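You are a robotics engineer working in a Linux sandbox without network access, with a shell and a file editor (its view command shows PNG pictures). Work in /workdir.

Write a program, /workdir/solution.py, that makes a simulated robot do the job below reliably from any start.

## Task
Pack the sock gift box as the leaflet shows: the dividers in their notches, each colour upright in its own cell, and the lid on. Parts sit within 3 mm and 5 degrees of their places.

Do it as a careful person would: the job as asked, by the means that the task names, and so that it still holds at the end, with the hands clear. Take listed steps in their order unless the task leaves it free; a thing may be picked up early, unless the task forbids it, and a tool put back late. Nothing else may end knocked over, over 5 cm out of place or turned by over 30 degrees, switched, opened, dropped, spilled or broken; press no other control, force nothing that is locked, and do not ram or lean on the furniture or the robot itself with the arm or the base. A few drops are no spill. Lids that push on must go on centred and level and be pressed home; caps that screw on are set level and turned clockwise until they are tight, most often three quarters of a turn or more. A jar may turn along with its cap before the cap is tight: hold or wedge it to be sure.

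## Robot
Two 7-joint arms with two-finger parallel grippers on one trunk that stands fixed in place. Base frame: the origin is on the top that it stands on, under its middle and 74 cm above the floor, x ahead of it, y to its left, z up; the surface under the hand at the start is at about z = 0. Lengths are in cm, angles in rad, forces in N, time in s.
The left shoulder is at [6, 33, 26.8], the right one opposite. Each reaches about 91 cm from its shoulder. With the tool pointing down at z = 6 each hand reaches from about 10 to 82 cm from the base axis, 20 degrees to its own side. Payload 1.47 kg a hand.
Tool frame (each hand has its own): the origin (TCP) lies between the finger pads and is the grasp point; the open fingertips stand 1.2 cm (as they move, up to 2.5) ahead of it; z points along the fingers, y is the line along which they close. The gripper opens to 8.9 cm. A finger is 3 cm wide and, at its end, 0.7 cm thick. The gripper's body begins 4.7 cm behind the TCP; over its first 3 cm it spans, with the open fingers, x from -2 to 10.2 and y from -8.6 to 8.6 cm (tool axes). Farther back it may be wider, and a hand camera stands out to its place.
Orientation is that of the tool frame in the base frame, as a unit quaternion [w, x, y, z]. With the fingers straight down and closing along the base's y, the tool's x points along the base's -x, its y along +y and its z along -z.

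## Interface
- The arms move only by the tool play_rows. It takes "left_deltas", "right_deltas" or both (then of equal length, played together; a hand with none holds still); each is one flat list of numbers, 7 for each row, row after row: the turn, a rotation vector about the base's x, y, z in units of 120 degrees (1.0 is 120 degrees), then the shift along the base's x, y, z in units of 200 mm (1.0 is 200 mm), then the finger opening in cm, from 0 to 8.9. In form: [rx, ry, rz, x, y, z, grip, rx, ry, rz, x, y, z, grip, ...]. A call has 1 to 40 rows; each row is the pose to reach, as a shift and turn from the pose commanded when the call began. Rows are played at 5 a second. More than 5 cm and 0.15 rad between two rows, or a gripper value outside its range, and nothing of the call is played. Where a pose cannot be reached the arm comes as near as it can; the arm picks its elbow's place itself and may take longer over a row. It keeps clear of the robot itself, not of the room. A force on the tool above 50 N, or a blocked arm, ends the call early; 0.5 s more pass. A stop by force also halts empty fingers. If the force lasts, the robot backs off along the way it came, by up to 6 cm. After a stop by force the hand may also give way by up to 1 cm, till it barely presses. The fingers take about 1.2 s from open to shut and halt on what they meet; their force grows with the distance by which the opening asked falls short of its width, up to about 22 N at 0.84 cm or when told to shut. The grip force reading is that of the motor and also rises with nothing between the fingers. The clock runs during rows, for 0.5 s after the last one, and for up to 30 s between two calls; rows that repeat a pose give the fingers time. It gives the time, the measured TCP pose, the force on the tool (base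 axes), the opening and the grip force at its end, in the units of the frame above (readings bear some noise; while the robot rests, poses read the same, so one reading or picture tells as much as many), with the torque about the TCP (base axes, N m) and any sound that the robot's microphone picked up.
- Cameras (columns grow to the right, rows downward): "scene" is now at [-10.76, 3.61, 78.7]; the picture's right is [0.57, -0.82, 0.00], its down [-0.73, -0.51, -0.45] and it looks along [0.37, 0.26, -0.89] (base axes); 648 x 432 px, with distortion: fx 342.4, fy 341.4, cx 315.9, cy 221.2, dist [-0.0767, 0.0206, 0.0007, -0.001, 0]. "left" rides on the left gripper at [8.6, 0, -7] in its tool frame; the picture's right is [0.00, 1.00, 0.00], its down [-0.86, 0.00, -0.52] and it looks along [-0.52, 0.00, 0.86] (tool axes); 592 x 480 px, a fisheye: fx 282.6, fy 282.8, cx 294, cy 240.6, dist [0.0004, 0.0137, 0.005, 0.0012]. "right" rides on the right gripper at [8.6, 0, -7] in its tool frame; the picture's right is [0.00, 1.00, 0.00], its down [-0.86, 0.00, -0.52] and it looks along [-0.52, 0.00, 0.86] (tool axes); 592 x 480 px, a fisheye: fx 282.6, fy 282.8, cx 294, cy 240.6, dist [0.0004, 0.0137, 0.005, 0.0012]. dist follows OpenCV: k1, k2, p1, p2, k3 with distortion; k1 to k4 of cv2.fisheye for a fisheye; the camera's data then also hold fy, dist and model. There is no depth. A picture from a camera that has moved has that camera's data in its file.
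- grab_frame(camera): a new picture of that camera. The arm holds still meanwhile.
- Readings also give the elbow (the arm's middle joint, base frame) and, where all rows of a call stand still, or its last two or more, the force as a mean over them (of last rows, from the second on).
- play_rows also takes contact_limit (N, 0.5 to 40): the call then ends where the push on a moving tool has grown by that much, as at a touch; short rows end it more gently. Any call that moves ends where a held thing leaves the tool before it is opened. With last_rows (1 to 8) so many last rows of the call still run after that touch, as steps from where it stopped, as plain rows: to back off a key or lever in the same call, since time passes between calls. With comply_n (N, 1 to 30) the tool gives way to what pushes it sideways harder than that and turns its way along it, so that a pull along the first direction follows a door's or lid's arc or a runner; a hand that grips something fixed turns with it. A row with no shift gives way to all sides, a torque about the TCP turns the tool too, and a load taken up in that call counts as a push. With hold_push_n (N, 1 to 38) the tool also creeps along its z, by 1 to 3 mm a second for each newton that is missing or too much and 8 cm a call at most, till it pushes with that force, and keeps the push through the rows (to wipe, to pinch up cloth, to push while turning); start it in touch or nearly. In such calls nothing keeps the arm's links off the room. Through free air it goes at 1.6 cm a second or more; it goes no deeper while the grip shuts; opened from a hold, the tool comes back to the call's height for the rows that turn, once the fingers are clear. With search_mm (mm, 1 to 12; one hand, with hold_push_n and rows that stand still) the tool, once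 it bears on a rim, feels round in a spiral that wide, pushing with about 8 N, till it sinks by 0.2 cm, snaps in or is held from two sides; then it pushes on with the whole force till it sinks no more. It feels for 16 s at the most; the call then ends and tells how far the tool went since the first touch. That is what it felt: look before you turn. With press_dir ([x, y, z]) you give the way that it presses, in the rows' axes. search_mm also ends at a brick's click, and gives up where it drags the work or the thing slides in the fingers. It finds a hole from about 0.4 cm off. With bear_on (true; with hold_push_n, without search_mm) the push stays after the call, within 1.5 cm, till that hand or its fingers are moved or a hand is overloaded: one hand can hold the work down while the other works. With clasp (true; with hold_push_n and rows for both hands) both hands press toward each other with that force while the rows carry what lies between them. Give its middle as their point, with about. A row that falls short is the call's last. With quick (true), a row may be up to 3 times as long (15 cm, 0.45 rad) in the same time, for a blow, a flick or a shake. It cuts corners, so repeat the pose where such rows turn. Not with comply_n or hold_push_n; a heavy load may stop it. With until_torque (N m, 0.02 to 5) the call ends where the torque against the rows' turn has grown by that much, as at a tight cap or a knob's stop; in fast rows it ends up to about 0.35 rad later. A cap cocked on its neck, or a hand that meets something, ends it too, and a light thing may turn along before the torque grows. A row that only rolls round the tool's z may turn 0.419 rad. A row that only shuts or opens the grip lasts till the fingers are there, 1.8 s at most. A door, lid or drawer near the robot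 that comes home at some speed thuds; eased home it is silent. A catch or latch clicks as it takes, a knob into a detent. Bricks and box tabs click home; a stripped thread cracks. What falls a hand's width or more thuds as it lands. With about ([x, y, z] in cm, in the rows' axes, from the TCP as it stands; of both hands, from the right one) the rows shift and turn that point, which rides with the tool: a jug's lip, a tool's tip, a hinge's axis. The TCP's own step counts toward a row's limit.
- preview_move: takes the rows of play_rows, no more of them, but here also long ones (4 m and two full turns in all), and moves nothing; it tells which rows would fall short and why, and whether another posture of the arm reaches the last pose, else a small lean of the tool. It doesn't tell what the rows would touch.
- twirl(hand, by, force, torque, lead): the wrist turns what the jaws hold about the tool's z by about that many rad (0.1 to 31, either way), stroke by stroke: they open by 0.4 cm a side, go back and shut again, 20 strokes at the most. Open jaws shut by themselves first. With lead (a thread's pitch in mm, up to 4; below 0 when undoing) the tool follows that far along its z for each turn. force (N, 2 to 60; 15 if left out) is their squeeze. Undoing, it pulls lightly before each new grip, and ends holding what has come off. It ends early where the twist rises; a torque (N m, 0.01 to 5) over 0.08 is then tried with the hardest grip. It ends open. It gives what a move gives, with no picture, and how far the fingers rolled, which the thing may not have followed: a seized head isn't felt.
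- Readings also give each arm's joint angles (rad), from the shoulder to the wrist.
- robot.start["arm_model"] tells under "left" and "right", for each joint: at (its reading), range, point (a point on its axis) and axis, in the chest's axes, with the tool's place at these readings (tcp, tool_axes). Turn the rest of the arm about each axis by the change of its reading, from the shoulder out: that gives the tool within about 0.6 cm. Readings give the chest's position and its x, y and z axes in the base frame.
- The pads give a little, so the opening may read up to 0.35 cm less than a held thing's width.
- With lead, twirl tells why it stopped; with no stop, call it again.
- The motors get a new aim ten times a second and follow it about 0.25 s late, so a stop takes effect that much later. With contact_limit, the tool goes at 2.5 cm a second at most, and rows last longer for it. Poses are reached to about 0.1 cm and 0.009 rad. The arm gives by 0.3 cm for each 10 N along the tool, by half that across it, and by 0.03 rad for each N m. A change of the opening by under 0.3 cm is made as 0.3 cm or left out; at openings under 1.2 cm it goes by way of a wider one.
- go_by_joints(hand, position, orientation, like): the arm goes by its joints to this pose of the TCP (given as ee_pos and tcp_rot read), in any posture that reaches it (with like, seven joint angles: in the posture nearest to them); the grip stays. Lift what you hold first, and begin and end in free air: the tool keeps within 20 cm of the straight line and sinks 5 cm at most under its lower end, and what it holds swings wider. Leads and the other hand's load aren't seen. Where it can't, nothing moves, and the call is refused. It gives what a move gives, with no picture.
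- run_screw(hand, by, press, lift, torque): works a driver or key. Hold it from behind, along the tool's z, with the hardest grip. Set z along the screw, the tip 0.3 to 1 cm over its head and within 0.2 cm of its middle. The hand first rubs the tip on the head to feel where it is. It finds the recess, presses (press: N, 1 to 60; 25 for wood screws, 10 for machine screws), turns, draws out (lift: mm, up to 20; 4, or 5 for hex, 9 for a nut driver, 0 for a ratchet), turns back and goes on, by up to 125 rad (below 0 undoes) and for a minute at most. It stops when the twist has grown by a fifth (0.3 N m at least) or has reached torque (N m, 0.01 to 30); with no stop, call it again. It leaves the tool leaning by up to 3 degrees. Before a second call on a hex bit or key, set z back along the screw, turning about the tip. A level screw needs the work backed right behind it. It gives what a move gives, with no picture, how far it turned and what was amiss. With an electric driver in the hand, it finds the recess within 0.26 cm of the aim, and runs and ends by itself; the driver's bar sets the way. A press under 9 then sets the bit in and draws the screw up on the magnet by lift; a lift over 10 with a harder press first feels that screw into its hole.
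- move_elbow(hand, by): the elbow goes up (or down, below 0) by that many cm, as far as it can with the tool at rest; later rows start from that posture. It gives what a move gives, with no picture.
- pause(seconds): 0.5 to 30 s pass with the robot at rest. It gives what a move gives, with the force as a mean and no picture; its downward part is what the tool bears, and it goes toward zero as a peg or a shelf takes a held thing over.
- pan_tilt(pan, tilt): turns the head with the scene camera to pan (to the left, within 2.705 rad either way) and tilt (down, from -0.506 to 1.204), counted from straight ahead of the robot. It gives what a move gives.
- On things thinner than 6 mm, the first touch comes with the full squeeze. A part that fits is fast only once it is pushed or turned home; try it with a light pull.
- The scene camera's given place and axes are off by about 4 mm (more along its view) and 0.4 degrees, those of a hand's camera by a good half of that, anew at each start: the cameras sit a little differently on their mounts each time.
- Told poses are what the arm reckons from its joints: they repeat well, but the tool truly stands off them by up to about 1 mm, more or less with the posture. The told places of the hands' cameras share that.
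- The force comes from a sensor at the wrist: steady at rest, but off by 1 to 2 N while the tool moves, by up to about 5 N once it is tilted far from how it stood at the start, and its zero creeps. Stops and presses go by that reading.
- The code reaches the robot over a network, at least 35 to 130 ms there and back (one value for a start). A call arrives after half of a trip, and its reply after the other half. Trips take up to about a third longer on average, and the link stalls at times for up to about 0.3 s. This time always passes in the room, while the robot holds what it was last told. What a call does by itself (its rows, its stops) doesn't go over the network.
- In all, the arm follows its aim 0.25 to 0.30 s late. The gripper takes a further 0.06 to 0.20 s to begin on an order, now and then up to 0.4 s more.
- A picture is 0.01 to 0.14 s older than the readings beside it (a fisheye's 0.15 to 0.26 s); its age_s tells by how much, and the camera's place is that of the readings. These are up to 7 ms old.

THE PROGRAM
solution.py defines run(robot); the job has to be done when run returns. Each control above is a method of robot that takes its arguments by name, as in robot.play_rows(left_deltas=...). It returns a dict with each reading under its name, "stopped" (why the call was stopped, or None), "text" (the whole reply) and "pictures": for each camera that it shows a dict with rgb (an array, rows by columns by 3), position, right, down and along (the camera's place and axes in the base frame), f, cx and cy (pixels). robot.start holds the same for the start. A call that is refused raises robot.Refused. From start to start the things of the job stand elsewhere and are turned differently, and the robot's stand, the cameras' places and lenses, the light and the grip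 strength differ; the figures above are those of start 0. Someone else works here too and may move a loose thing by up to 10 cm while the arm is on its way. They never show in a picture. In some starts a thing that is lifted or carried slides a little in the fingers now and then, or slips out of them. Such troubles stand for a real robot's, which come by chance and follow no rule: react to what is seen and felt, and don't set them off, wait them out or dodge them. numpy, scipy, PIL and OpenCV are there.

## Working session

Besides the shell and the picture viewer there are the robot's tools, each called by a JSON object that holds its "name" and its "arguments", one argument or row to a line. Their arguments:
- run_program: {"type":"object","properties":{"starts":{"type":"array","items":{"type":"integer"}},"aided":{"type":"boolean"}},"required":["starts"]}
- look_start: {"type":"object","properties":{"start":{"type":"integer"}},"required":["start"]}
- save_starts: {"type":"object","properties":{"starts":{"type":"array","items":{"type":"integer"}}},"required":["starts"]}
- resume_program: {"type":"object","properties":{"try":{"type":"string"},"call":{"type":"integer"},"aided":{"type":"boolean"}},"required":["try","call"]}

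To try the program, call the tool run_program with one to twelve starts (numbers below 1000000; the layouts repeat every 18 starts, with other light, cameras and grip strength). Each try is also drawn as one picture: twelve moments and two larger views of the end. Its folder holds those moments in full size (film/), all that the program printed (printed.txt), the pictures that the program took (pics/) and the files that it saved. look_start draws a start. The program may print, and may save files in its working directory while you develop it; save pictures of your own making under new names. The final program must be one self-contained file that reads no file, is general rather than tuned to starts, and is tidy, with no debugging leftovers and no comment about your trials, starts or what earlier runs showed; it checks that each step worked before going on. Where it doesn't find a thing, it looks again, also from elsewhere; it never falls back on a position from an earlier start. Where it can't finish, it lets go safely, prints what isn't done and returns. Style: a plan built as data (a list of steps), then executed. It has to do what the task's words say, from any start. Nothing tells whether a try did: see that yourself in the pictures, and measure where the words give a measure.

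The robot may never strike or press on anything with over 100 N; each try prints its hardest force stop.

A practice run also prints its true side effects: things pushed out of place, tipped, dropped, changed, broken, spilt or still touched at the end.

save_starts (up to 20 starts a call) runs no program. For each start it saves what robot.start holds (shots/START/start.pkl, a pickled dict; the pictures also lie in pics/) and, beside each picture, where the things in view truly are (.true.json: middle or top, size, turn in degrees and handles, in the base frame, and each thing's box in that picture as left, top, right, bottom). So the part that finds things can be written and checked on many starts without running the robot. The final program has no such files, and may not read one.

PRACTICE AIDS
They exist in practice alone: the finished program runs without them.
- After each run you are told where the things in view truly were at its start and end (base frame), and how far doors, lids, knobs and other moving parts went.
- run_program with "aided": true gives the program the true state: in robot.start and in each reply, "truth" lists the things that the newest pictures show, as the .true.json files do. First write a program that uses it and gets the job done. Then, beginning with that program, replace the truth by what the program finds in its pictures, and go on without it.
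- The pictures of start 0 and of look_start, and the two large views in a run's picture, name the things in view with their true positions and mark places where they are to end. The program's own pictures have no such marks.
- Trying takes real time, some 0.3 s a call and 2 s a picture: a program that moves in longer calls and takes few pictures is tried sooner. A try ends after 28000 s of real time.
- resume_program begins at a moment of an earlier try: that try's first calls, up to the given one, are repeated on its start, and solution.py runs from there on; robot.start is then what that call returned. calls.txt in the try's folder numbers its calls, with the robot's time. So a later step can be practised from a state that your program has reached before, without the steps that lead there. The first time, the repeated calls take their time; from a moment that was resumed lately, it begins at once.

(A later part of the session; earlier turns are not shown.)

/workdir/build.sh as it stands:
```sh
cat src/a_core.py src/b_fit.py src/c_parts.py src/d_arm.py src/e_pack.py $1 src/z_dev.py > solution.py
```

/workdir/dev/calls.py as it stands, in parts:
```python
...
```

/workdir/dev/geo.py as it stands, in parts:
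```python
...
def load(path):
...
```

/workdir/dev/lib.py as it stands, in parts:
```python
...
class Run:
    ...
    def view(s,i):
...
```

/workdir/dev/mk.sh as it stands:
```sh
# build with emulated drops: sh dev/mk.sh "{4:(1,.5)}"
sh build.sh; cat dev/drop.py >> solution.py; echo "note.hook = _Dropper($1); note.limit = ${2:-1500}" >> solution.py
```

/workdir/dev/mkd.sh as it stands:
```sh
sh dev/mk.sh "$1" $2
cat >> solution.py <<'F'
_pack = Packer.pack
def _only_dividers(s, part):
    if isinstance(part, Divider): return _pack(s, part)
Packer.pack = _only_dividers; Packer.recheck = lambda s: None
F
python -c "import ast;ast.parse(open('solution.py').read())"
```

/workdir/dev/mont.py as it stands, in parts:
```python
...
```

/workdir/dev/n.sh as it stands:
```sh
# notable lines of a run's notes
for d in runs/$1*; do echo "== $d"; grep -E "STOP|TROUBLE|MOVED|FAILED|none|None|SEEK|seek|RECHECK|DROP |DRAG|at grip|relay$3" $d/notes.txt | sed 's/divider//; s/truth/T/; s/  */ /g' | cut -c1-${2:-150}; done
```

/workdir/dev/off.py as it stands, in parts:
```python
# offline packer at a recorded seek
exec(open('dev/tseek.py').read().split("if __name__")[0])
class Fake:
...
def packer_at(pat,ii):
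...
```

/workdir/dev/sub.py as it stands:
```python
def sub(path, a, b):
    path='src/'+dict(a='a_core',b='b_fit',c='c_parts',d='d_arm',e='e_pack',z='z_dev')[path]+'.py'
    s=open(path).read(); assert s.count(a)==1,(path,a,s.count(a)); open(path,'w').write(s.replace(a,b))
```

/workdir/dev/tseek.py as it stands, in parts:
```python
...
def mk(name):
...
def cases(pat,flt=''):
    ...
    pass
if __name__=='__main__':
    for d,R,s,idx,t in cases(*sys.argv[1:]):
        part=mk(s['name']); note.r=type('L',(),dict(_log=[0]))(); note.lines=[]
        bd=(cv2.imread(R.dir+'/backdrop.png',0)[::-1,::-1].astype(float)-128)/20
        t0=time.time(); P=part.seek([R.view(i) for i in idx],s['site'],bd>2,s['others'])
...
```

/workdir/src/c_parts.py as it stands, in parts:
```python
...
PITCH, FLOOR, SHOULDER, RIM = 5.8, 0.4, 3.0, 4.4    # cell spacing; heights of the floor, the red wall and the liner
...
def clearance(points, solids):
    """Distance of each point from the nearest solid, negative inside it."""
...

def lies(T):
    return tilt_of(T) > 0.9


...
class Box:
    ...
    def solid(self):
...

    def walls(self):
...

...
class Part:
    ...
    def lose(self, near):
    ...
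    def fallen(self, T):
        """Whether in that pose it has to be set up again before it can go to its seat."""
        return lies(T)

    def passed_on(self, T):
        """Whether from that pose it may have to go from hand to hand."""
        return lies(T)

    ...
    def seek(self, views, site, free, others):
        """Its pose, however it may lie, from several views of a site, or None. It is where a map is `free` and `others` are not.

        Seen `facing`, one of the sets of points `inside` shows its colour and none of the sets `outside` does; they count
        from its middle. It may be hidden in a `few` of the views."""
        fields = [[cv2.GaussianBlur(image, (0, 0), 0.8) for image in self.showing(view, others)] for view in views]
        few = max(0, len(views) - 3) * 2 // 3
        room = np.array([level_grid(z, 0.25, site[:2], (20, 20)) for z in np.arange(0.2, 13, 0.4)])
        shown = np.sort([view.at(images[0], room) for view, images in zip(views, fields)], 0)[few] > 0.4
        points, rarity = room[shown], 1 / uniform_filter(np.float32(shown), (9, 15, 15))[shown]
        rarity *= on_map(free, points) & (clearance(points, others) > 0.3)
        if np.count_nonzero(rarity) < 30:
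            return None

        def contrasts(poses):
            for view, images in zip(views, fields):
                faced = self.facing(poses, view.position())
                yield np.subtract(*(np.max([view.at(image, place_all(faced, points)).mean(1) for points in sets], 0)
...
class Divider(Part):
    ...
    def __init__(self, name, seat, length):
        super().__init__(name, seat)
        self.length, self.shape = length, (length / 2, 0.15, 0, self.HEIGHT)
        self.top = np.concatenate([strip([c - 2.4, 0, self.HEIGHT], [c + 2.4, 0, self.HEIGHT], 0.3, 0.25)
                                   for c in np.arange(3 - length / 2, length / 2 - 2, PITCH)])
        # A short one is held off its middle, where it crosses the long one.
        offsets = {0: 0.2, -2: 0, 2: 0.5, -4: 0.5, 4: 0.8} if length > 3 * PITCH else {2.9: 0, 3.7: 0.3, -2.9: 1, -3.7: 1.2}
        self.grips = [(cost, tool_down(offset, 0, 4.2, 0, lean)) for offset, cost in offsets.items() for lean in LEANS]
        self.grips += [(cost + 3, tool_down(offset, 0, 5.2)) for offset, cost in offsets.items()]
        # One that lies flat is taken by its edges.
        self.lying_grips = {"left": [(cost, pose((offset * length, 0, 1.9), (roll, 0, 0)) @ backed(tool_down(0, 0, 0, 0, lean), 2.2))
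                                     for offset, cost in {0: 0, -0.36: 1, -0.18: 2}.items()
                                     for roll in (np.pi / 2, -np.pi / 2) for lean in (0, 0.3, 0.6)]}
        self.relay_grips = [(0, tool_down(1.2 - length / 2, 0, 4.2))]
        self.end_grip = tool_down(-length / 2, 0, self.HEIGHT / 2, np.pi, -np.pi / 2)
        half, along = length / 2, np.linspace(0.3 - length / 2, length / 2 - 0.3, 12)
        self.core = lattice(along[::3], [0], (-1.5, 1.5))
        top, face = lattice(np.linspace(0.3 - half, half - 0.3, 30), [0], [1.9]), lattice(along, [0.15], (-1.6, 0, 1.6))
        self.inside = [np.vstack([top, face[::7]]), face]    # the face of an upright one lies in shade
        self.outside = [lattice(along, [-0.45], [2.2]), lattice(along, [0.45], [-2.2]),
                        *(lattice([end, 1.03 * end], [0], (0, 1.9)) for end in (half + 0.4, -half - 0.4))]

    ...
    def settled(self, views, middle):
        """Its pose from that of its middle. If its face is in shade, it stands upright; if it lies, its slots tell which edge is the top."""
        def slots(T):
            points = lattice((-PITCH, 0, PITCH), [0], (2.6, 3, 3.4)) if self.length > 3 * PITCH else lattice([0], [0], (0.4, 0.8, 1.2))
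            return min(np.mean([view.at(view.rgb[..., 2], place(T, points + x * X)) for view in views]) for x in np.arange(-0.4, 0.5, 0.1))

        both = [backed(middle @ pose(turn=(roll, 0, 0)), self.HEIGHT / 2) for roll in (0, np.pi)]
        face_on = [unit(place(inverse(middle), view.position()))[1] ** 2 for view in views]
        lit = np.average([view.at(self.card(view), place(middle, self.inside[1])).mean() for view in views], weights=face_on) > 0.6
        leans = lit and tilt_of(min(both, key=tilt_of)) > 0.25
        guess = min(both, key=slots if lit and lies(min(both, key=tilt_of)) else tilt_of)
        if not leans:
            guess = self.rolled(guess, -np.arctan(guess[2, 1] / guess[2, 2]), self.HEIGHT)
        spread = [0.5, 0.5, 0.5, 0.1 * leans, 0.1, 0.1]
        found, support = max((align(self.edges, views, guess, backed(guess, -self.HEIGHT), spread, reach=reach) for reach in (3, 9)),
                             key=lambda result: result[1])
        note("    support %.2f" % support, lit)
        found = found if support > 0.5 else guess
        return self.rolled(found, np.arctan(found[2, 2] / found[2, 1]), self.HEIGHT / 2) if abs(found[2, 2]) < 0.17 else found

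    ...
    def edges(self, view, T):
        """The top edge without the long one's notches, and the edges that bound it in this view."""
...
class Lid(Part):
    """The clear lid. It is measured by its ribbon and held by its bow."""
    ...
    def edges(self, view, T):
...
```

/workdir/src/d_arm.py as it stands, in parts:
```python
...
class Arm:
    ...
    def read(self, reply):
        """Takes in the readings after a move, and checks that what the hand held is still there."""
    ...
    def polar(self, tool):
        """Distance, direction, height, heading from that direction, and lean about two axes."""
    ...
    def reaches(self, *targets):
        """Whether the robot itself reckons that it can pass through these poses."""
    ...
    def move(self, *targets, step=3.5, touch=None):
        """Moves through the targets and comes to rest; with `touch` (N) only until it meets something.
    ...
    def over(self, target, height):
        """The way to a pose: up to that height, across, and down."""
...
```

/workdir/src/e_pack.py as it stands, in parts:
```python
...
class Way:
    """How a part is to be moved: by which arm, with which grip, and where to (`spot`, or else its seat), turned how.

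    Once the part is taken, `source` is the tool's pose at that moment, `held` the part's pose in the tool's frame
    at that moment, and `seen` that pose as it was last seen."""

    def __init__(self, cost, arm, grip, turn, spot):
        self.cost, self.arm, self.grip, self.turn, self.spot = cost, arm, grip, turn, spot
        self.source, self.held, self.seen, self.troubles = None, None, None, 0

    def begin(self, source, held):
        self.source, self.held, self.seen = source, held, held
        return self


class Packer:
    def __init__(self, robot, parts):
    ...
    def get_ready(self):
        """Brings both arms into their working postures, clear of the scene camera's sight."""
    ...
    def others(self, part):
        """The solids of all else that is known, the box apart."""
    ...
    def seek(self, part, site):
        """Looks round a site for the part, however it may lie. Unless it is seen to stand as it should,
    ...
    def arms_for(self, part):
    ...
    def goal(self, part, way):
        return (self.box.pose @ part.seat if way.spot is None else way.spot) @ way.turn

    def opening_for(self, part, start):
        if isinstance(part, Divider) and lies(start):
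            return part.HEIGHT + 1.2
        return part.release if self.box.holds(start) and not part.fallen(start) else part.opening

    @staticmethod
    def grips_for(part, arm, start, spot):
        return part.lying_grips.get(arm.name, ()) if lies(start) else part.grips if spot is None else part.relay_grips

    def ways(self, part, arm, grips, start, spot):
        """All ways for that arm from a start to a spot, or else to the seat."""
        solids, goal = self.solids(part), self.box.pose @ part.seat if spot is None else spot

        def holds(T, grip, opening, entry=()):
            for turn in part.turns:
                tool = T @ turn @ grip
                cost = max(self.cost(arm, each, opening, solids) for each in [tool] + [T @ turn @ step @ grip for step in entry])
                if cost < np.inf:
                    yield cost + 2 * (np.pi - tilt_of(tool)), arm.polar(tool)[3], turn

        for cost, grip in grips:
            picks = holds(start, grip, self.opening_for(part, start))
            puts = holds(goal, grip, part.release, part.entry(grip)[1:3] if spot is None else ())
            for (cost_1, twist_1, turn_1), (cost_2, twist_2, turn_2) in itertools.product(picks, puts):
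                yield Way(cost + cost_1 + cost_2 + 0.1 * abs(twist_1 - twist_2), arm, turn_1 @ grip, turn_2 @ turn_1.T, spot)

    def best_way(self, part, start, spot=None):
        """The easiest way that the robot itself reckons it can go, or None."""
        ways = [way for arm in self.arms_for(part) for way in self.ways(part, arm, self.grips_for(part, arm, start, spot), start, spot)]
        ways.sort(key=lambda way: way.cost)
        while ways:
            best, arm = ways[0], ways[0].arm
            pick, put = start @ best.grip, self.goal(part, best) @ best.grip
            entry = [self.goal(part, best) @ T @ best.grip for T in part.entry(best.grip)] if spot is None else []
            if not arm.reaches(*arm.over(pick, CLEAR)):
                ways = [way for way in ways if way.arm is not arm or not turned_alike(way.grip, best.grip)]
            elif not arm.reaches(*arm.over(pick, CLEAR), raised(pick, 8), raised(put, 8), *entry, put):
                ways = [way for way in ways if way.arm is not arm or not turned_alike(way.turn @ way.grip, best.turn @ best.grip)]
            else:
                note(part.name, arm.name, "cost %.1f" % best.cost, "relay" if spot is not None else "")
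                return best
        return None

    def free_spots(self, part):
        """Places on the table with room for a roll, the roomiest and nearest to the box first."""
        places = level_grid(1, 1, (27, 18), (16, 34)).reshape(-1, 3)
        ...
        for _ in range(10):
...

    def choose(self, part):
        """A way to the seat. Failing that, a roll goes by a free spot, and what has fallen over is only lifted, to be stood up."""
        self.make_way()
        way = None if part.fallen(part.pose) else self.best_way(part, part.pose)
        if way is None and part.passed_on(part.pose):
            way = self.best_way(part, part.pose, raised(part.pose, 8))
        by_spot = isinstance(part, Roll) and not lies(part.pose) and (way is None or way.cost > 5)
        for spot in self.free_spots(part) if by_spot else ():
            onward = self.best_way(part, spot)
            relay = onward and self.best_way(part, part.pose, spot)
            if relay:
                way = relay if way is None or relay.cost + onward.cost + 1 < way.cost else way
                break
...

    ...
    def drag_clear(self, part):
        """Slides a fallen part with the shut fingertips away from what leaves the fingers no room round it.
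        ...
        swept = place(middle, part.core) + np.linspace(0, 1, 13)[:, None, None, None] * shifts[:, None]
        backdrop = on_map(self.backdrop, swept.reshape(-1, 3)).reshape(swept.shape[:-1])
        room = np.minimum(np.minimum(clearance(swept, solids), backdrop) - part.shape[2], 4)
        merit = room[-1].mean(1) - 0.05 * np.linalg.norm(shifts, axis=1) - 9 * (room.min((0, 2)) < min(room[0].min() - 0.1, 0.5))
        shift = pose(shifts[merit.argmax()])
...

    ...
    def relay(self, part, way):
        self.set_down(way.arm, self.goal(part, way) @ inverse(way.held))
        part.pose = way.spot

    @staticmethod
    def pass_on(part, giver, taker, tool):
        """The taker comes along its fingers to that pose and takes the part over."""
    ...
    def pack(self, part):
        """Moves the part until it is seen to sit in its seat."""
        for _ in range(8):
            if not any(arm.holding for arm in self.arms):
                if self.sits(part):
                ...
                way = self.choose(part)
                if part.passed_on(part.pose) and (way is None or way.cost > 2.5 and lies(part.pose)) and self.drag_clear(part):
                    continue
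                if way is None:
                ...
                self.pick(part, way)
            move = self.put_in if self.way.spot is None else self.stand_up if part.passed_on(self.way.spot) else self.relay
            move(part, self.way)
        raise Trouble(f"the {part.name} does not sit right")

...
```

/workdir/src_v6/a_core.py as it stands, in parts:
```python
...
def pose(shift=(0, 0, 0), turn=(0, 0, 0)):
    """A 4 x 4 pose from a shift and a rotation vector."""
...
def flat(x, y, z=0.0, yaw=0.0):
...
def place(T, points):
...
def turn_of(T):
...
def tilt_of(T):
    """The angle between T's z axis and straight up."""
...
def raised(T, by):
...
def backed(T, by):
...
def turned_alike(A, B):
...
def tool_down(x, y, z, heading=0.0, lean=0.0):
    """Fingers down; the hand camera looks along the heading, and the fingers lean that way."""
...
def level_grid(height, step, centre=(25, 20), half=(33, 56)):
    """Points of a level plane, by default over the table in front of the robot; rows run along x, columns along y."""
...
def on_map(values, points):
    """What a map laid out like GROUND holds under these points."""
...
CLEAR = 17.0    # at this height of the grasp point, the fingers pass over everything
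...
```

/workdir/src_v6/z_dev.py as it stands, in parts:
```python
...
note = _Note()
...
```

```bash
cd /workdir && for s in 39 44; do sh dev/n.sh 027_start$s 170 "|SLIP" | head -42; done
```

```text
== runs/027_start39
72 DROP short 1 11 [27.76, 12.02, 13.61]
73 SLIP short left [27.76 12.02 13.61]
73 TROUBLE the short slipped from the fingers
93 seek 0.83 8032 [0.77 0.86 0.84]
93 SEEK short [28.6 17.11 4.06] (([28.34, 15.22, 4.06]), 90) T [([28.3, 15.1, 4.1], 172.0, 91)]
106 seek 0.85 19504 [0.75 0.85 0.84 0.72 0.82 0.88]
106 SEEK short [28.56 17.08 4.04] (([28.3 , 15.19, 4.04]), 90) T [([28.3, 15.1, 4.1], 172.0, 91)]
111 DRAG [-1. 0.] left 0.0
111 TROUBLE no arm reaches the short and its place
125 seek 0.87 10218 [0.83 0.87 0.87]
125 SEEK short [28.58 17.08 4.07] (([28.32, 15.19, 4.07]), 90) T [([28.3, 15.1, 4.1], 172.0, 91)]
138 seek 0.87 21888 [0.83 0.87 0.87 0.73 0.61 0.88]
138 SEEK short [28.58 17.07 4.1 ] (([28.32, 15.19, 4.1 ]), 90) T [([28.3, 15.1, 4.1], 172.0, 91)]
143 DRAG [ 2. -1.] left 0.0
160 seek 0.63 13012 [0.68 0.4 0.67]
160 SEEK short [24.55 9.37 0.41] (([24.55, 9.39, 2.31]), 0) T [([30.1, 14.5, 4.1], 171.0, 91)]
174 seek 0.86 13950 [0.77 0.87 0.86 0.46 0.84 0.87]
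174 SEEK short [30.51 16.43 4.09] (([30.21, 14.55, 4.09]), 90) T [([30.1, 14.5, 4.1], 171.0, 91)]
177 DRAG [0. 0.] left 0.0
177 TROUBLE no arm reaches the short and its place
192 seek 0.87 12699 [0.83 0.86 0.89]
192 SEEK short [30.5 16.44 4.07] (([30.21, 14.57, 4.07]), 90) T [([30.1, 14.5, 4.1], 171.0, 91)]
207 seek 0.73 28309 [0.67 0.63 0.38 0.66 0.76 0.67]
207 SEEK short [25.78 21.52 0.31] (([25.78, 21.54, 2.21]), 1) T [([25.3, 44.9, 3.1], -91.0, 0), ([30.1, 14.5, 4.1], 171.0, 91), ([32.1, 44.7, 3.1], -91.0, 0)]
225 BOX MOVED [23.28 15.71] [25.14 15.2 ]
226 IN HAND: none
226 TROUBLE the short cannot be made out in the hand
247 STOPPED in entry [-0.54 0. 0.83] 3.026269071912618
256 STOPPED in entry [-0.04 -0.07 1.64] 3.6708086248352787
265 STOPPED in entry [-0. -0.02 1.71] 3.6547488888276076
276 STOPPED in entry [-0.43 0.04 0.73] 2.9345426974048348
284 STOPPED in entry [-0.43 0.03 0.61] 2.8111590502848918
284 TROUBLE the short does not go in
309 seek 0.64 5411 [0.7 0.65 0.56]
309 SEEK short [28.15 17.15 3.36] (([27.94, 15.26, 3.36]), 90) T [([27.9, 15.2, 3.5], 174.0, 90)]
322 seek 0.69 18619 [0.69 0.65 0.56 0.66 0.59 0.74]
322 SEEK short [28.14 17.16 3.47] (([27.94, 15.27, 3.47]), 90) T [([27.9, 15.2, 3.5], 174.0, 90)]
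328 short left cost 2.3 relay
332 TROUBLE the fingers met something on the way to the short 
332 FAILED _only_s ['short divider']
== runs/027_start44
42 DROP long 1 14 [27.83, 33.53, 13.57]
43 SLIP long left [27.83 33.53 13.57]
43 TROUBLE the long slipped from the fingers
64 seek 0.80 5156 [0.82 0.98 0.53]
64 SEEK long [29.56 38.84 3.05] (([28.84, 37.28, 3.86]), 65) T [([28.9, 37.2, 4.0], 163.0, 65)]
77 seek 0.96 29093 [0.78 0.98 0.49 0.99 0.96 0.81]
77 SEEK long [29.58 38.81 3.07] (([28.86, 37.27, 3.91]), 64) T [([28.9, 37.2, 4.0], 163.0, 65)]
80 long left cost 4.0 relay
80 DRAG [-8. 5.] left 0.0
103 seek 0.93 26453 [0.98 0.98 0.78]
103 SEEK long [29.69 38.9 3.09] (([28.92, 37.37, 3.91]), 64) T [([29.0, 37.3, 3.9], 161.0, 68)]
116 seek 1.00 35204 [0.98 0.98 0.73 0.99 0.96 0.82]
116 SEEK long [29.7 38.9 3.1] (([28.93, 37.33, 3.85]), 67) T [([29.0, 37.3, 3.9], 161.0, 68)]
119 long left cost 4.4 relay
119 DRAG [-9. 5.] left 0.33624394112764905
141 seek 0.93 26381 [0.98 0.98 0.77]
141 SEEK long [29.76 38.85 3.12] (([28.99, 37.27, 3.83]), 68) T [([29.1, 37.2, 3.8], 160.0, 69)]
154 seek 1.00 33740 [0.97 0.99 0.73 0.99 0.96 0.82]
154 SEEK long [29.79 38.83 3.12] (([29.02, 37.27, 3.86]), 67) T [([29.1, 37.2, 3.8], 160.0, 69)]
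157 long left cost 4.4 relay
157 DRAG [-9. 5.] left 0.32718722003415407
179 seek 0.93 26475 [0.98 0.98 0.77]
179 SEEK long [29.86 38.85 3.09] (([29.07, 37.27, 3.79]), 68) T [([29.1, 37.2, 3.8], 160.0, 69)]
192 seek 1.00 34485 [0.98 0.98 0.72 0.99 0.95 0.83]
192 SEEK long [29.85 38.85 3.08] (([29.06, 37.29, 3.82]), 67) T [([29.1, 37.2, 3.8], 160.0, 69)]
195 long left cost 4.1 relay
195 DRAG [-9. 5.] left 0.32968003754917063
217 seek 0.93 28087 [0.98 0.98 0.77]
217 SEEK long [29.91 38.76 3.08] (([29.11, 37.19, 3.78]), 68) T [([29.2, 37.1, 3.8], 159.0, 69)]
230 seek 1.00 34024 [0.97 0.98 0.74 0.99 0.96 0.85]
230 SEEK long [29.93 38.75 3.1 ] (([29.13, 37.19, 3.81]), 68) T [([29.2, 37.1, 3.8], 159.0, 69)]
233 long left cost 4.2 relay
233 DRAG [-12. 6.] left 1.3997727798350719
255 seek 0.96 31156 [0.93 0.98 0.92]
255 SEEK long [29.93 38.75 3.16] (([29.13, 37.18, 3.85]), 69) T [([29.2, 37.1, 3.8], 159.0, 69)]
268 seek 0.98 30684 [0.88 0.98 0.9 0.99 0.96 0.85]
268 SEEK long [29.94 38.75 3.15] (([29.13, 37.18, 3.87]), 68) T [([29.2, 37.1, 3.8], 159.0, 69)]
271 long left cost 4.0 relay
271 DRAG [-12. 6.] left 1.401697186270863
293 seek 0.96 29510 [0.93 0.99 0.92]
293 SEEK long [29.96 38.76 3.14] (([29.15, 37.18, 3.82]), 69) T [([29.2, 37.1, 3.8], 159.0, 69)]
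```

```bash
cd /workdir && python dev/calls.py 27_39 105 112 | cut -c1-260; python dev/calls.py 27_54 104 107 | cut -c1-260; cat > /tmp/w.py <<'E'
exec(open('dev/off.py').read())
np.set_printoptions(precision=2,suppress=True)
for pat,ii in (('027_start39',106),('027_start54',104),('027_start44',77)):
    p,part,R,V=packer_at(pat,ii)
    print(pat,part.pose[:3].round(2).tolist())
    W=sorted(p.ways(part,p.left,part.lying_grips['left'],part.pose,raised(part.pose,8)),key=lambda w:w.cost)
    for w in W[:8]: print('  %.1f'%w.cost,(part.pose@w.grip)[:3,3],p.left.polar(part.pose@w.grip),np.round(turn_of(w.turn),1))
E
python /tmp/w.py
```

```text
105 play right 23 t 236.6 [28.61, 17.05, 21.02] F [-0.8, -0.2, 0.4] M [0.03, -0.12, 0.0] w 0.0  
106 pic right
107 play right 28 t 245.0 [36.88, -41.19, 28.02] F [-0.5, -0.1, 0.3] M [0.03, -0.07, 0.0] w 0.0  
108 go_b right 0 t 246.5 [36.89, -41.27, 27.93] F [-0.4, -0.2, 0.0] M [0.02, -0.05, 0.0] w 0.0  
109 preview_move left hand would fall short: row 5, 6, 7 (row 5: joint 5, 7 at its end (1 is at the shoulder); short by 2.4 cm and 1.03 rad; another posture of the arm reaches the last pose)
110 preview_move left hand would fall short: row 6, 7, 8 (row 6: joint 5, 7 at its end (1 is at the shoulder); short by 2.0 cm and 1.03 rad; another posture of the arm reaches the last pose)
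111 preview_move left hand would fall short: row 5 (row 5: joint 7 at its end (1 is at the shoulder); short by 1.2 cm and 0.0 rad; another posture of the arm reaches the last pose)
112 paus right 0 t 248.9 [36.89, -41.28, 27.97] F [-0.2, -0.4, 0.3] M [0.06, -0.03, 0.0] w 0.0  
104 pic left
105 play left 21 t 236.2 [11.23, 62.51, 21.96] F [0.7, 0.3, -0.5] M [-0.05, 0.1, 0.01] w 0.0  
106 preview_move left hand would fall short: row 6, 7 (row 6: joint 5, 7 at its end (1 is at the shoulder); short by 0.5 cm and 0.297 rad; another posture of the arm reaches the last pose)
107 paus right 0 t 238.6 [36.94, -41.31, 28.03] F [-0.1, 0.5, 0.1] M [-0.07, -0.02, 0.0] w 0.0  
027_start39 [[-0.79, 0.59, -0.13, 28.56], [0.11, -0.08, -0.99, 17.08], [-0.6, -0.8, -0.0, 4.05]]
  1.2 [31.62 14.74  8.81] [31.47 -0.62  8.81 -2.66 -0.    0.04] [0. 0. 0.]
  2.2 [29.92 14.98  7.52] [29.96 -0.65  7.52 -2.63 -0.    0.04] [0. 0. 0.]
  2.4 [30.98 14.83  8.68] [30.9  -0.63  8.68 -2.65 -0.    0.34] [0. 0. 0.]
  3.3 [27.58 15.29  6.12] [27.92 -0.69  6.12 -2.59 -0.    0.34] [0. 0. 0.]
  3.6 [30.4  14.91  8.37] [30.39 -0.64  8.37 -2.64 -0.    0.64] [0. 0. 0.]
  3.7 [27.   15.37  5.81] [27.43 -0.7   5.81 -2.58 -0.    0.64] [0. 0. 0.]
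  4.4 [27.   15.37  5.81] [27.43 -0.7   5.81  0.56  0.   -0.64] [0. 0. 0.]
  4.4 [29.28 15.06  7.4 ] [29.4  -0.66  7.4  -2.62 -0.    0.34] [0. 0. 0.]
027_start54 [[0.72, -0.62, 0.32, 29.43], [0.46, 0.07, -0.89, 34.35], [0.53, 0.78, 0.34, 3.63]]
  2.9 [32.86 35.32  8.61] [26.95  0.09  8.61 -2.88  0.34 -0.  ] [0. 0. 0.]
  3.6 [32.25 35.07  8.52] [26.33  0.08  8.52 -2.82  0.35  0.28] [0. 0. 0.]
  4.1 [29.79 33.36  6.34] [23.78  0.02  6.34 -2.81  0.34 -0.  ] [0. 0. 0.]
  5.1 [29.19 33.11  6.25] [23.18  0.01  6.25 -2.75  0.35  0.28] [0. 0. 0.]
  5.7 [31.32 34.34  7.47] [25.35  0.05  7.47 -2.85  0.34 -0.  ] [0. 0. 0.]
  6.0 [30.72 34.09  7.38] [24.74  0.04  7.38 -2.79  0.35  0.28] [0. 0. 0.]
027_start44 [[-0.92, 0.09, -0.38, 29.58], [0.28, -0.51, -0.81, 38.81], [-0.26, -0.86, 0.44, 3.07]]
  4.1 [28.67 38.38  5.79] [23.3   0.23  5.79 -0.6  -0.47 -0.28] [0. 0. 0.]
  4.3 [29.85 37.84  5.79] [24.33  0.2   5.79  2.44  0.47 -0.28] [0. 0. 0.]
  5.1 [20.87 40.79  3.57] [16.79  0.48  3.57 -0.85 -0.47 -0.28] [0. 0. 0.]
  5.3 [28.08 38.52  5.54] [22.76  0.25  5.54 -0.54 -0.49 -0.55] [0. 0. 0.]
  7.0 [27.56 38.54  5.14] [22.26  0.25  5.14 -0.46 -0.52 -0.83] [0. 0. 0.]
```

```bash
cd /workdir && cat > /tmp/e4.py <<'E'
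exec(open('dev/sub.py').read())
sub('c','''def lies(T):
    return tilt_of(T) > 0.9
''','''def lies(T):
    return abs(T[2, 2]) < 0.62
''')
sub('c','''to be set up again before it can go to its seat."""
        return lies(T)''','''to be set up again before it can go to its seat."""
        return tilt_of(T) > 0.9''')
sub('c','''        # One that lies flat is taken by its edges.
        self.lying_grips = {"left": [(cost, pose((offset * length, 0, 1.9), (roll, 0, 0)) @ backed(tool_down(0, 0, 0, 0, lean), 2.2))
                                     for offset, cost in {0: 0, -0.36: 1, -0.18: 2}.items()
                                     for roll in (np.pi / 2, -np.pi / 2) for lean in (0, 0.3, 0.6)]}
''','''        self.lying_grips = {"left": self.edge_grips({0: 0, -0.36: 1, -0.18: 2}, (0, 0.3, 0.6))}
''')
sub('c','''    def passed_on(self, T):
        return tilt_of(T) > 0.1
''','''    def edge_grips(self, offsets, leans):
        """One that lies flat is taken by its edges."""
        return [(cost, pose((offset * self.length, 0, 1.9), (roll, 0, 0)) @ backed(tool_down(0, 0, 0, 0, lean), 2.2))
                for offset, cost in offsets.items() for roll in (np.pi / 2, -np.pi / 2) for lean in leans]

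    def any_grips(self, T):
        """Grips that only serve to lift it out of a bad place."""
        offsets = {0: 0, 0.18: 0.5, -0.18: 0.5, 0.36: 0.5, -0.36: 0.5}
        if lies(T):
            return self.edge_grips(offsets, (0, 0.3, -0.3, 0.6, -0.6))
        return [(cost, pose((offset * self.length, 0, 1.9), (roll, 0, 0)) @ tool_down(0, 0, height))
                for offset, cost in offsets.items() for roll in (0, np.pi) for height in (2.3, 3.3)]

    def passed_on(self, T):
        return tilt_of(T) > 0.1
''')
sub('c','''        guess = min(both, key=slots if lit and lies(min(both, key=tilt_of)) else tilt_of)
''','''        guess = min(both, key=lambda T: slots(T) + (0 if lies(T) else 0.1 * tilt_of(T)) if leans else tilt_of(T))
        note("    slots", [(round(slots(T), 2), round(np.degrees(tilt_of(T)))) for T in both], leans)
''')
sub('c','If its face is in shade, it stands upright; if it lies, its slots tell','If its face is in shade, it stands upright; else its slots tell')
sub('e','''    Once the part is taken, `source`''','''    `finish` is what is done with it once it is lifted. From then on, `source`''')
sub('e','''    def __init__(self, cost, arm, grip, turn, spot):
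        self.cost, self.arm, self.grip, self.turn, self.spot = cost, arm, grip, turn, spot
''','''    def __init__(self, cost, arm, grip, turn, spot, finish):
        self.cost, self.arm, self.grip, self.turn, self.spot, self.finish = cost, arm, grip, turn, spot, finish
''')
s=open('src/e_pack.py').read()
a=s.index("    @staticmethod\n    def grips_for"); b=s.index("    def ways(")
s=s[:a]+s[b:]
a=s.index("    def best_way("); b=s.index("    def free_spots(")
s=s[:a]+'''    def best_way(self, part, start, spot=None, grips=None):
        """The easiest way that the robot itself reckons it can go, or None. Ways like one that it cannot go come later."""
        ways = []
        for arm in self.arms_for(part):
            usual = part.lying_grips.get(arm.name, ()) if lies(start) else part.grips if spot is None else part.relay_grips
            ways += self.ways(part, arm, grips or usual, start, spot)
        for _ in range(30):
            if not ways:
                break
            best = min(ways, key=lambda way: way.cost)
            arm, goal = best.arm, self.goal(part, best)
            pick, put = start @ best.grip, goal @ best.grip
            entry = [goal @ T @ best.grip for T in part.entry(best.grip)] if spot is None else []
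            takes = arm.reaches(*arm.over(pick, CLEAR))
            if takes and arm.reaches(*arm.over(pick, CLEAR), raised(pick, 8), raised(put, 8), *entry, put):
                note(part.name, arm.name, "cost %.1f" % best.cost, "relay" if spot is not None else "", "after %d" % _ if _ else "")
                return best
            for way in [way for way in ways if way.arm is arm]:
                this, failed = (way.turn @ way.grip, best.turn @ best.grip) if takes else (way.grip, best.grip)
                way.cost += 3 * turned_alike(this, failed)
                if np.abs(this - failed).max() < 1e-6:
                    ways.remove(way)
        return None

'''+s[b:]
open('src/e_pack.py','w').write(s)
sub('e','''                yield Way(cost + cost_1 + cost_2 + 0.1 * abs(twist_1 - twist_2), arm, turn_1 @ grip, turn_2 @ turn_1.T, spot)
''','''                yield Way(cost + cost_1 + cost_2 + 0.1 * abs(twist_1 - twist_2), arm, turn_1 @ grip, turn_2 @ turn_1.T,
                          spot, self.put_in if spot is None else self.relay)
''')
sub('e','''    def choose(self, part):
        """A way to the seat. Failing that, a roll goes by a free spot, and what has fallen over is only lifted, to be stood up."""
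''','''    def room_round(self, part, points):
        """How much room a fallen part would have with its core at these points."""
        backdrop = on_map(self.backdrop, points.reshape(-1, 3)).reshape(points.shape[:-1])
        return np.minimum(clearance(points, self.others(part) + self.rack + self.box.walls()), backdrop) - part.shape[2]

    def free_ground(self, part):
        """A fallen divider's pose, shifted to where it has room to drop flat on the table within the left arm's reach."""
        core = place(backed(part.pose, -part.HEIGHT / 2), part.core)
        shifts = level_grid(0, 1, (26, 40), (18, 34)).reshape(-1, 3) - [*core.mean(0)[:2], core[:, 2].min() - 0.7]
        ground = (core + shifts[:, None]) * [1, 1, 0] + Z
        room = np.minimum(self.room_round(part, ground), clearance(ground, [self.box.solid()])).min(1)
        merit = np.minimum(room, 6) - 0.15 * np.abs(np.linalg.norm(ground.mean(1)[:, :2] - self.left.base, axis=1) - 30)
        return pose(shifts[merit.argmax()]) @ part.pose

    def choose(self, part):
        """A way to the seat. Failing that, what has fallen over is lifted to be stood up, or laid where that can be done,
        and a roll goes by a free spot."""
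''')
sub('e','''            way = self.best_way(part, part.pose, raised(part.pose, 8))
''','''            way = self.best_way(part, part.pose, raised(part.pose, 8))
            if way is not None:
                way.finish = self.stand_up
            if isinstance(part, Divider) and (way is None or way.cost > 5):
                way = self.best_way(part, part.pose, self.free_ground(part), part.any_grips(part.pose)) or way
                note("  LAY", way and way.finish.__name__)
''')
sub('e','''        backdrop = on_map(self.backdrop, swept.reshape(-1, 3)).reshape(swept.shape[:-1])
        room = np.minimum(np.minimum(clearance(swept, solids), backdrop) - part.shape[2], 4)
''','''        room = np.minimum(self.room_round(part, swept), 4)
''')
sub('e','''        part.pose = way.spot
''','''        part.pose = way.spot
        if isinstance(part, Divider):
            part.lose(way.spot)
''')
sub('e','''        for _ in range(8):
            if not any''','''        for tries in range(8):
            if not any''')
sub('e','''                if part.passed_on(part.pose) and (way is None or way.cost > 2.5 and lies(part.pose)) and self.drag_clear(part):
''','''                cramped = way is not None and way.cost > 2.5 and lies(part.pose) and tries < 2
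                if (cramped or way is None and part.passed_on(part.pose)) and self.drag_clear(part):
''')
sub('e','''            move = self.put_in if self.way.spot is None else self.stand_up if part.passed_on(self.way.spot) else self.relay
            move(part, self.way)
''','''            self.way.finish(part, self.way)
''')
E
python /tmp/e4.py; sh build.sh
cat > /tmp/w.py <<'E'
exec(open('dev/off.py').read())
np.set_printoptions(precision=2,suppress=True)
for pat,ii in (('027_start39',106),('027_start54',104),('027_start44',77),('027_start57',318)):
    p,part,R,V=packer_at(pat,ii)
    S=p.free_ground(part)
    print(pat,part.pose[:3,3],np.degrees(tilt_of(part.pose)),S[:3,3])
    t0=time.time()
    W=sorted(p.ways(part,p.left,part.any_grips(part.pose),part.pose,S),key=lambda w:w.cost); print(len(W),time.time()-t0)
    for w in W[:5]: print('  %.1f'%w.cost,(part.pose@w.grip)[:3,3],p.left.polar(part.pose@w.grip),p.left.polar(S@w.turn@w.grip))
E
python /tmp/w.py
```

```text
027_start39 [28.56 17.08  4.05] 90.0 [20.44 60.99  2.85]
26 0.4521665573120117
  0.8 [31.62 14.74  8.81] [31.47 -0.62  8.81  0.48  0.   -0.04] [31.07  0.97  7.61 -1.11  0.   -0.04]
  0.8 [29.92 14.98  7.52] [29.96 -0.65  7.52  0.51  0.   -0.04] [30.34  1.02  6.33 -1.16  0.   -0.04]
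  1.3 [26.51 15.44  4.96] [27.01 -0.71  4.96  0.57  0.   -0.04] [29.13  1.13  3.77 -1.27  0.   -0.04]
  1.3 [29.92 14.98  7.52] [29.96 -0.65  7.52 -2.63 -0.    0.04] [30.34  1.02  6.33  1.98 -0.    0.04]
  1.4 [31.62 14.74  8.81] [31.47 -0.62  8.81 -2.66 -0.    0.04] [31.07  0.97  7.61  2.03 -0.    0.04]
027_start54 [29.43 34.35  3.63] 70.42711442518369 [30.13 54.15  3.55]
6 0.283400297164917
  1.9 [32.86 35.32  8.61] [26.95  0.09  8.61  0.26 -0.34  0.  ] [35.34  0.68  8.53 -0.33 -0.34  0.  ]
  2.8 [32.25 35.07  8.52] [26.33  0.08  8.52  0.32 -0.35 -0.28] [34.71  0.68  8.44 -0.29 -0.35 -0.28]
  3.8 [29.79 33.36  6.34] [23.78  0.02  6.34  0.33 -0.34  0.  ] [31.73  0.69  6.26 -0.35 -0.34  0.  ]
  3.9 [31.32 34.34  7.47] [25.35  0.05  7.47  0.29 -0.34  0.  ] [33.53  0.68  7.4  -0.34 -0.34  0.  ]
  4.3 [30.72 34.09  7.38] [24.74  0.04  7.38  0.35 -0.35 -0.28] [32.91  0.69  7.31 -0.29 -0.35 -0.28]
027_start44 [29.58 38.81  3.07] 63.67357377753906 [18.8  70.14  2.44]
2 0.29927945137023926
  7.6 [22.05 40.24  3.57] [17.61  0.42  3.57 -0.93 -0.47  0.28] [38.94  1.44  2.94 -1.94 -0.47  0.28]
  8.5 [22.05 40.24  3.57] [17.61  0.42  3.57  2.21  0.47 -0.28] [38.94  1.44  2.94  1.2   0.47 -0.28]
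027_start57 [34.63 33.08  2.6 ] 27.140524325096752 [18.98 60.04  1.98]
38 0.1774585247039795
  2.2 [33.64 35.23  7.23] [27.72  0.08  7.23  1.92  0.    0.47] [31.56  1.18  6.61  0.82  0.    0.47]
  2.2 [33.83 34.82  6.34] [27.88  0.07  6.34  1.94  0.    0.47] [31.25  1.17  5.72  0.83  0.    0.47]
  2.2 [33.64 35.23  7.23] [27.72  0.08  7.23 -1.22 -0.   -0.47] [31.56  1.18  6.61 -2.32 -0.   -0.47]
  2.3 [33.64 35.23  7.23] [27.72  0.08  7.23 -1.22 -0.   -0.47] [31.56  1.18  6.61  0.82  0.    0.47]
  2.4 [33.83 34.82  6.34] [27.88  0.07  6.34 -1.2  -0.   -0.47] [31.25  1.17  5.72 -2.31 -0.   -0.47]
```

```bash
cd /workdir && cat > /tmp/sl.py <<'E'
exec(open('dev/tseek.py').read().split("if __name__")[0])
for d,R,s,idx,t in cases('02[567]_start*','divider'):
    if not t or not (14<t['tilt']<55 or 125<t['tilt']<170): continue
    part=mk(s['name']); note.r=type('L',(),dict(_log=[0]))(); note.lines=[]
    bd=(cv2.imread(R.dir+'/backdrop.png',0)[::-1,::-1].astype(float)-128)/20
    P=part.seek([R.view(i) for i in idx],s['site'],bd>2,s['others'])
    print(d,s['i'],s['name'],t['tilt'],None if P is None else round(np.degrees(tilt_of(P))),[l.replace('np.float32','') for l in note.lines if 'slots' in l],flush=True)
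E
python /tmp/sl.py
```

```text
026_start59 66 long divider 20 151 ['0     slots [((2.04), 151), ((2.3), 29)] True']
026_start59 72 long divider 20 19 ['0     slots [((1.59), 19), ((1.85), 161)] True']
026_start59 130 long divider 21 21 ['0     slots [((1.25), 21), ((1.59), 159)] True']
026_start59 143 long divider 21 21 ['0     slots [((1.41), 20), ((1.71), 160)] True']
026_start60 92 short divider 40 40 ['0     slots [((1.03), 48), ((2.46), 132)] True']
026_start60 105 short divider 40 39 ['0     slots [((2.37), 144), ((0.93), 36)] True']
027_start40 174 short divider 16 16 ['0     slots [((1.54), 27), ((1.92), 153)] False']
027_start40 186 short divider 16 16 ['0     slots [((1.16), 17), ((1.79), 163)] False']
027_start41 65 long divider 21 150 ['0     slots [((1.94), 150), ((2.15), 30)] True']
027_start41 71 long divider 21 28 ['0     slots [((2.09), 28), ((1.88), 152)] True']
027_start41 87 long divider 21 None []
027_start41 109 long divider 21 21 ['0     slots [((1.26), 21), ((1.29), 159)] True']
027_start41 122 long divider 21 21 ['0     slots [((1.66), 159), ((1.54), 21)] True']
027_start57 308 short divider 153 27 ['0     slots [((0.91), 31), ((1.38), 149)] False']
027_start57 318 short divider 153 27 ['0     slots [((0.87), 38), ((1.13), 142)] False']
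027_start57 526 short divider 151 None []
027_start57 536 short divider 151 29 ['0     slots [((1.16), 134), ((0.99), 46)] False']
```

```bash
cd /workdir && cat > /tmp/e5.py <<'E'
exec(open('dev/sub.py').read())
sub('c','''    return abs(T[2, 2]) < 0.62
''','''    return tilt_of(T) > 0.9
''')
sub('c','''to be set up again before it can go to its seat."""
        return tilt_of(T) > 0.9''','''to be set up again before it can go to its seat."""
        return lies(T)''')
sub('c','''        return [(cost, pose((offset * self.length, 0, 1.9), (roll, 0, 0)) @ tool_down(0, 0, height))
                for offset, cost in offsets.items() for roll in (0, np.pi) for height in (2.3, 3.3)]
''','''        return [(cost, tool_down(offset * self.length, 0, z)) for offset, cost in offsets.items() for z in (4.2, 5.2)]
''')
sub('c','''        guess = min(both, key=lambda T: slots(T) + (0 if lies(T) else 0.1 * tilt_of(T)) if leans else tilt_of(T))
        note("    slots", [(round(slots(T), 2), round(np.degrees(tilt_of(T)))) for T in both], leans)
''','''        guess = min(both, key=slots if lit and lies(min(both, key=tilt_of)) else tilt_of)
''')
sub('c','If its face is in shade, it stands upright; else its slots tell','If its face is in shade, it stands upright; if it lies, its slots tell')
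sub('e','core[:, 2].min() - 0.7]','core[:, 2].min() - 1.2]')
sub('e','''                way = self.best_way(part, part.pose, self.free_ground(part), part.any_grips(part.pose)) or way
                note("  LAY", way and way.finish.__name__)
''','''                aside = self.best_way(part, part.pose, self.free_ground(part), part.any_grips(part.pose))
                way = aside if way is None or aside and aside.cost + 2 < way.cost else way
                note("  LAY", way and way.finish.__name__)
''')
E
python /tmp/e5.py; sh dev/mkd.sh "[(range(0,4),2,.25)]" 1000
cat > dev/reachtest.py <<'E'


# ---- development only: which box poses leave a way for each divider
_BOXES = BOXES_HERE
def run(robot):
    np.set_printoptions(precision=2, suppress=True, linewidth=200)
    parts = [Divider("long divider", flat(0, 0, FLOOR), 23.5)]
    parts += [Divider("short divider", flat(x * PITCH, 0, FLOOR, np.pi / 2), 11.9) for x in (1, 0, -1)]
    lid = Lid("lid", flat(0, 0, SHOULDER))
    note.r = type('L', (), dict(_log=[0]))()
    p = Packer(robot, parts + [lid]); p.get_ready()
    for b, rack, lp in _BOXES:
        out = []
        for dx in (0, -1, -2):
            p.box.pose = flat(b[0] + dx, b[1], 0, np.radians(b[2]))
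            for k in (3, 4):
                p.box.contents = parts[:k]; note.lines = []
                w = p.best_way(p.parts[k], flat(rack[0], rack[1], 1.2, np.radians(rack[2])) if k < 4 else flat(lp[0], lp[1], 0, np.radians(lp[2])))
                out.append('none' if w is None else '%.1f%s' % (w.cost, '*' + note.lines[-1].split()[-1] if 'after' in note.lines[-1] else ''))
        print(b, out)
E
python - <<'E'
import pickle,glob,json
B=[]
for s in range(18):
    T={}
    for f in glob.glob(f'shots/{s}/pics/*.true.json')+glob.glob(f'shots/{s}/*.true.json'):
        j=json.load(open(f)); j=j if isinstance(j,list) else j.get('things',j)
        for t in j: T.setdefault(t['name'],[]).append(t)
    g=lambda n:[ (t.get('centre') or t.get('middle'))[:2]+[t.get('yaw',t.get('turn'))] for t in T.get(n,[])]
    try: B.append((g('sock box')[0],min(g('short divider')),g('sock box lid')[0]))
    except Exception as e: print(s,e,list(T))
print(B); open('/tmp/B.txt','w').write(repr(B))
E
```

```text
[([24.7, 30.0, -92.0], [13.9, 56.4, -57.0], [40.7, 31.1, -89.0]), ([26.8, 31.5, -91.0], [17.9, 61.4, -115.0], [43.3, 34.2, -97.0]), ([22.9, 26.6, -79.0], [27.5, 56.5, -90.0], [42.3, 26.2, -93.0]), ([23.2, 15.5, -95.0], [25.3, 44.9, -92.0], [40.4, 17.7, -91.0]), ([25.5, 20.0, -90.0], [13.7, 42.2, -72.0], [42.2, 27.2, -97.0]), ([26.6, 31.3, -91.0], [28.1, 60.9, -87.0], [42.5, 32.0, -90.0]), ([24.2, 20.1, -80.0], [14.7, 52.3, -126.0], [42.3, 25.3, -90.0]), ([25.0, 21.0, -97.0], [14.0, 43.3, -53.0], [41.9, 20.9, -93.0]), ([25.1, 23.9, -90.0], [15.0, 55.8, -111.0], [40.9, 31.9, -87.0]), ([24.8, 21.5, -92.0], [24.0, 53.9, -117.0], [41.8, 19.9, -83.0]), ([26.2, 20.3, -98.0], [28.3, 48.0, -66.0], [42.6, 20.8, -90.0]), ([22.2, 21.9, -80.0], [16.0, 53.4, -105.0], [40.1, 30.6, -92.0]), ([24.5, 32.5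, -88.0], [22.1, 58.1, -77.0], [42.3, 34.0, -90.0]), ([25.5, 28.3, -84.0], [23.5, 55.6, -84.0], [43.7, 28.2, -90.0]), ([26.9, 30.0, -88.0], [18.1, 61.0, -125.0], [42.5, 32.0, -90.0]), ([23.7, 19.5, -86.0], [11.1, 47.9, -98.0], [41.0, 23.2, -90.0]), ([23.9, 20.1, -91.0], [17.0, 44.4, -82.0], [41.2, 19.4, -96.0]), ([27.2, 18.9, -89.0], [26.7, 42.9, -64.0], [42.5, 22.0, -90.0])]
```

```bash
cd /workdir && sh build.sh && python - <<'E'
B=[b for b in eval(open('/tmp/B.txt').read()) if b[0][1]>21.6]+[([23.9,27.3,-79],[27.5,56.5,-90],[42.3,26.2,-93])]
open('solution.py','a').write(open('dev/reachtest.py').read().replace('BOXES_HERE',repr(B)))
E
```

```text
(no output)
```

{"name": "run_program", "arguments": {
  "starts": [2],
  "aided": true
}}

```text
start 2: the program ran to its end; ended at 29 s after 176 calls; force stops 0; side effects: none; picture: runs/028_start2/film.png
truly, at the start (base frame, cm): sock box middle [22.9, 26.6, 2.2], turned -79.0 degrees; long divider middle [37.7, 56.5, 3.1], turned -90.0 degrees; short divider middle [27.5, 56.5, 3.1], turned -90.0 degrees; short divider middle [30.9, 56.5, 3.1], turned -90.0 degrees; short divider middle [34.3, 56.5, 3.1], turned -90.0 degrees; red sock roll middle [39.7, -10.8, 3.1], turned -104.0 degrees; orange sock roll middle [25.5, -13.0, 3.1], turned -80.0 degrees; yellow sock roll middle [40.3, -2.3, 3.1], turned 14.0 degrees; green sock roll middle [16.9, 8.9, 3.1], turned 74.0 degrees; white sock roll middle [30.4, 7.5, 3.1], turned 98.0 degrees; blue sock roll middle [38.8, 6.5, 3.1], turned 161.0 degrees; pink sock roll middle [11.8, -1.2, 3.1], turned -153.0 degrees; purple sock roll middle [23.6, -4.4, 3.1], turned -151.0 degrees; sock box lid middle [42.3, 26.2, 3.2], turned -93.0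 degrees; leaflet middle [62.4, 25.0, 13.3], turned -90.0 degrees; slotted block middle [32.6, 56.5, 1.2], turned -90.0 degrees
truly, at the end (base frame, cm): sock box middle [22.9, 26.6, 2.2], turned -79.0 degrees; long divider middle [37.7, 56.5, 3.1], turned -90.0 degrees; short divider middle [27.5, 56.5, 3.1], turned -90.0 degrees; short divider middle [30.9, 56.5, 3.1], turned -90.0 degrees; short divider middle [34.3, 56.5, 3.1], turned -90.0 degrees; red sock roll middle [39.7, -10.8, 3.1], turned -104.0 degrees; orange sock roll middle [25.5, -13.0, 3.1], turned -80.0 degrees; yellow sock roll middle [40.3, -2.3, 3.1], turned 14.0 degrees; green sock roll middle [16.9, 8.9, 3.1], turned 74.0 degrees; white sock roll middle [30.4, 7.5, 3.1], turned 98.0 degrees; blue sock roll middle [38.8, 6.5, 3.1], turned 161.0 degrees; pink sock roll middle [11.8, -1.2, 3.1], turned -153.0 degrees; purple sock roll middle [23.6, -4.4, 3.1], turned -151.0 degrees; sock box lid middle [42.3, 26.2, 3.2], turned -93.0 degrees; slotted block middle [32.6, 56.5, 1.2], turned -90.0 degrees; taped stock carton middle [58.0, -26.0, 6.5], turned -88.0 degrees
[24.7, 30.0, -92.0] ['0.4', '0.6', '0.7', 'none', '1.1', 'none']
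[26.8, 31.5, -91.0] ['0.0', '0.0', '0.0', '0.3', '0.3', '0.6']
[22.9, 26.6, -79.0] ['4.9*3', '0.6*1', '2.2*1', '0.8*1', '2.5*1', '1.0*1']
[26.6, 31.3, -91.0] ['0.1', '0.0', '0.1', '0.3', '0.4', '0.6']
[25.1, 23.9, -90.0] ['0.2', '0.0', '0.5', '0.1', '0.9', '0.3*1']
[22.2, 21.9, -80.0] ['1.4', '0.1', '1.9', '0.1', '2.2', '0.1']
[24.5, 32.5, -88.0] ['0.4', '0.6', '0.7', 'none', '1.1', 'none']
[25.5, 28.3, -84.0] ['0.3', '0.3', '0.6', '0.6*1', '4.4*2', '0.8*1']
[26.9, 30.0, -88.0] ['0.0', '0.0', '0.0', '0.3', '0.3', '0.6']
[23.9, 27.3, -79] ['4.5*2', '0.5*1', '4.9*2', '0.7*1', '2.2*1', '0.9*1']
```

```bash
cd /workdir && ls runs | tail -45 | tr '\n' ' '; d=$(ls -d runs/02[0-3]_start* | head -1); echo $d; grep -n "lid" $d/notes.txt | head; cat dev/mm.py; ls $d/pics | tail -12
```

```text
024_start20 024_start38 024_start39 024_start40 024_start41 024_start42 024_start43 024_start44 024_start45 024_start46 024_start47 024_start48 025_start20 025_start27 025_start29 025_start32 025_start49 025_start50 025_start51 025_start52 026_start20 026_start32 026_start50 026_start53 026_start54 026_start55 026_start56 026_start57 026_start58 026_start59 026_start60 026_start61 027_start20 027_start38 027_start39 027_start40 027_start41 027_start42 027_start44 027_start53 027_start54 027_start56 027_start57 027_start58 028_start2 runs/020_start18
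166:657 lid left cost 0.2 
167:664 DROP lid 0 6 [40.7, 31.14, 14.67]
168:665 SLIP lid left [40.7  31.14 14.67]
169:665 TROUBLE the lid slipped from the fingers
170:673   SEEK lid [40.7  31.14 14.67] (([40.73, 30.98,  3.2 ]), 0) truth [([40.7, 31.0, 3.2], -88.0, 0)]
171:675 lid left cost 0.2 
import sys; sys.path.insert(0,'dev')
import geo,os
from mont import mont
if os.path.exists('out/z.png'): os.remove('out/z.png')
fs=[geo.runlog(a.split(':')[0])[1][int(a.split(':')[1])] for a in sys.argv[3:]]
mont(fs,'out/z.png',int(sys.argv[1]),float(sys.argv[2]),sys.argv[3:])
733_left.json
733_left.png
738_left.json
738_left.png
741_left.json
741_left.png
745_left.json
745_left.png
753_left.json
753_left.png
756_scene.json
756_scene.png
```

```bash
cd /workdir && python - <<'E'
import cv2,numpy as np
a=[cv2.imread(f'runs/020_start18/pics/{n}_left.png') for n in (738,741)]
cv2.imwrite('out/z.png',np.hstack([cv2.resize(x[60:400,120:470],None,fx=1.5,fy=1.5) for x in a]))
E
```

```text
(no output)
```

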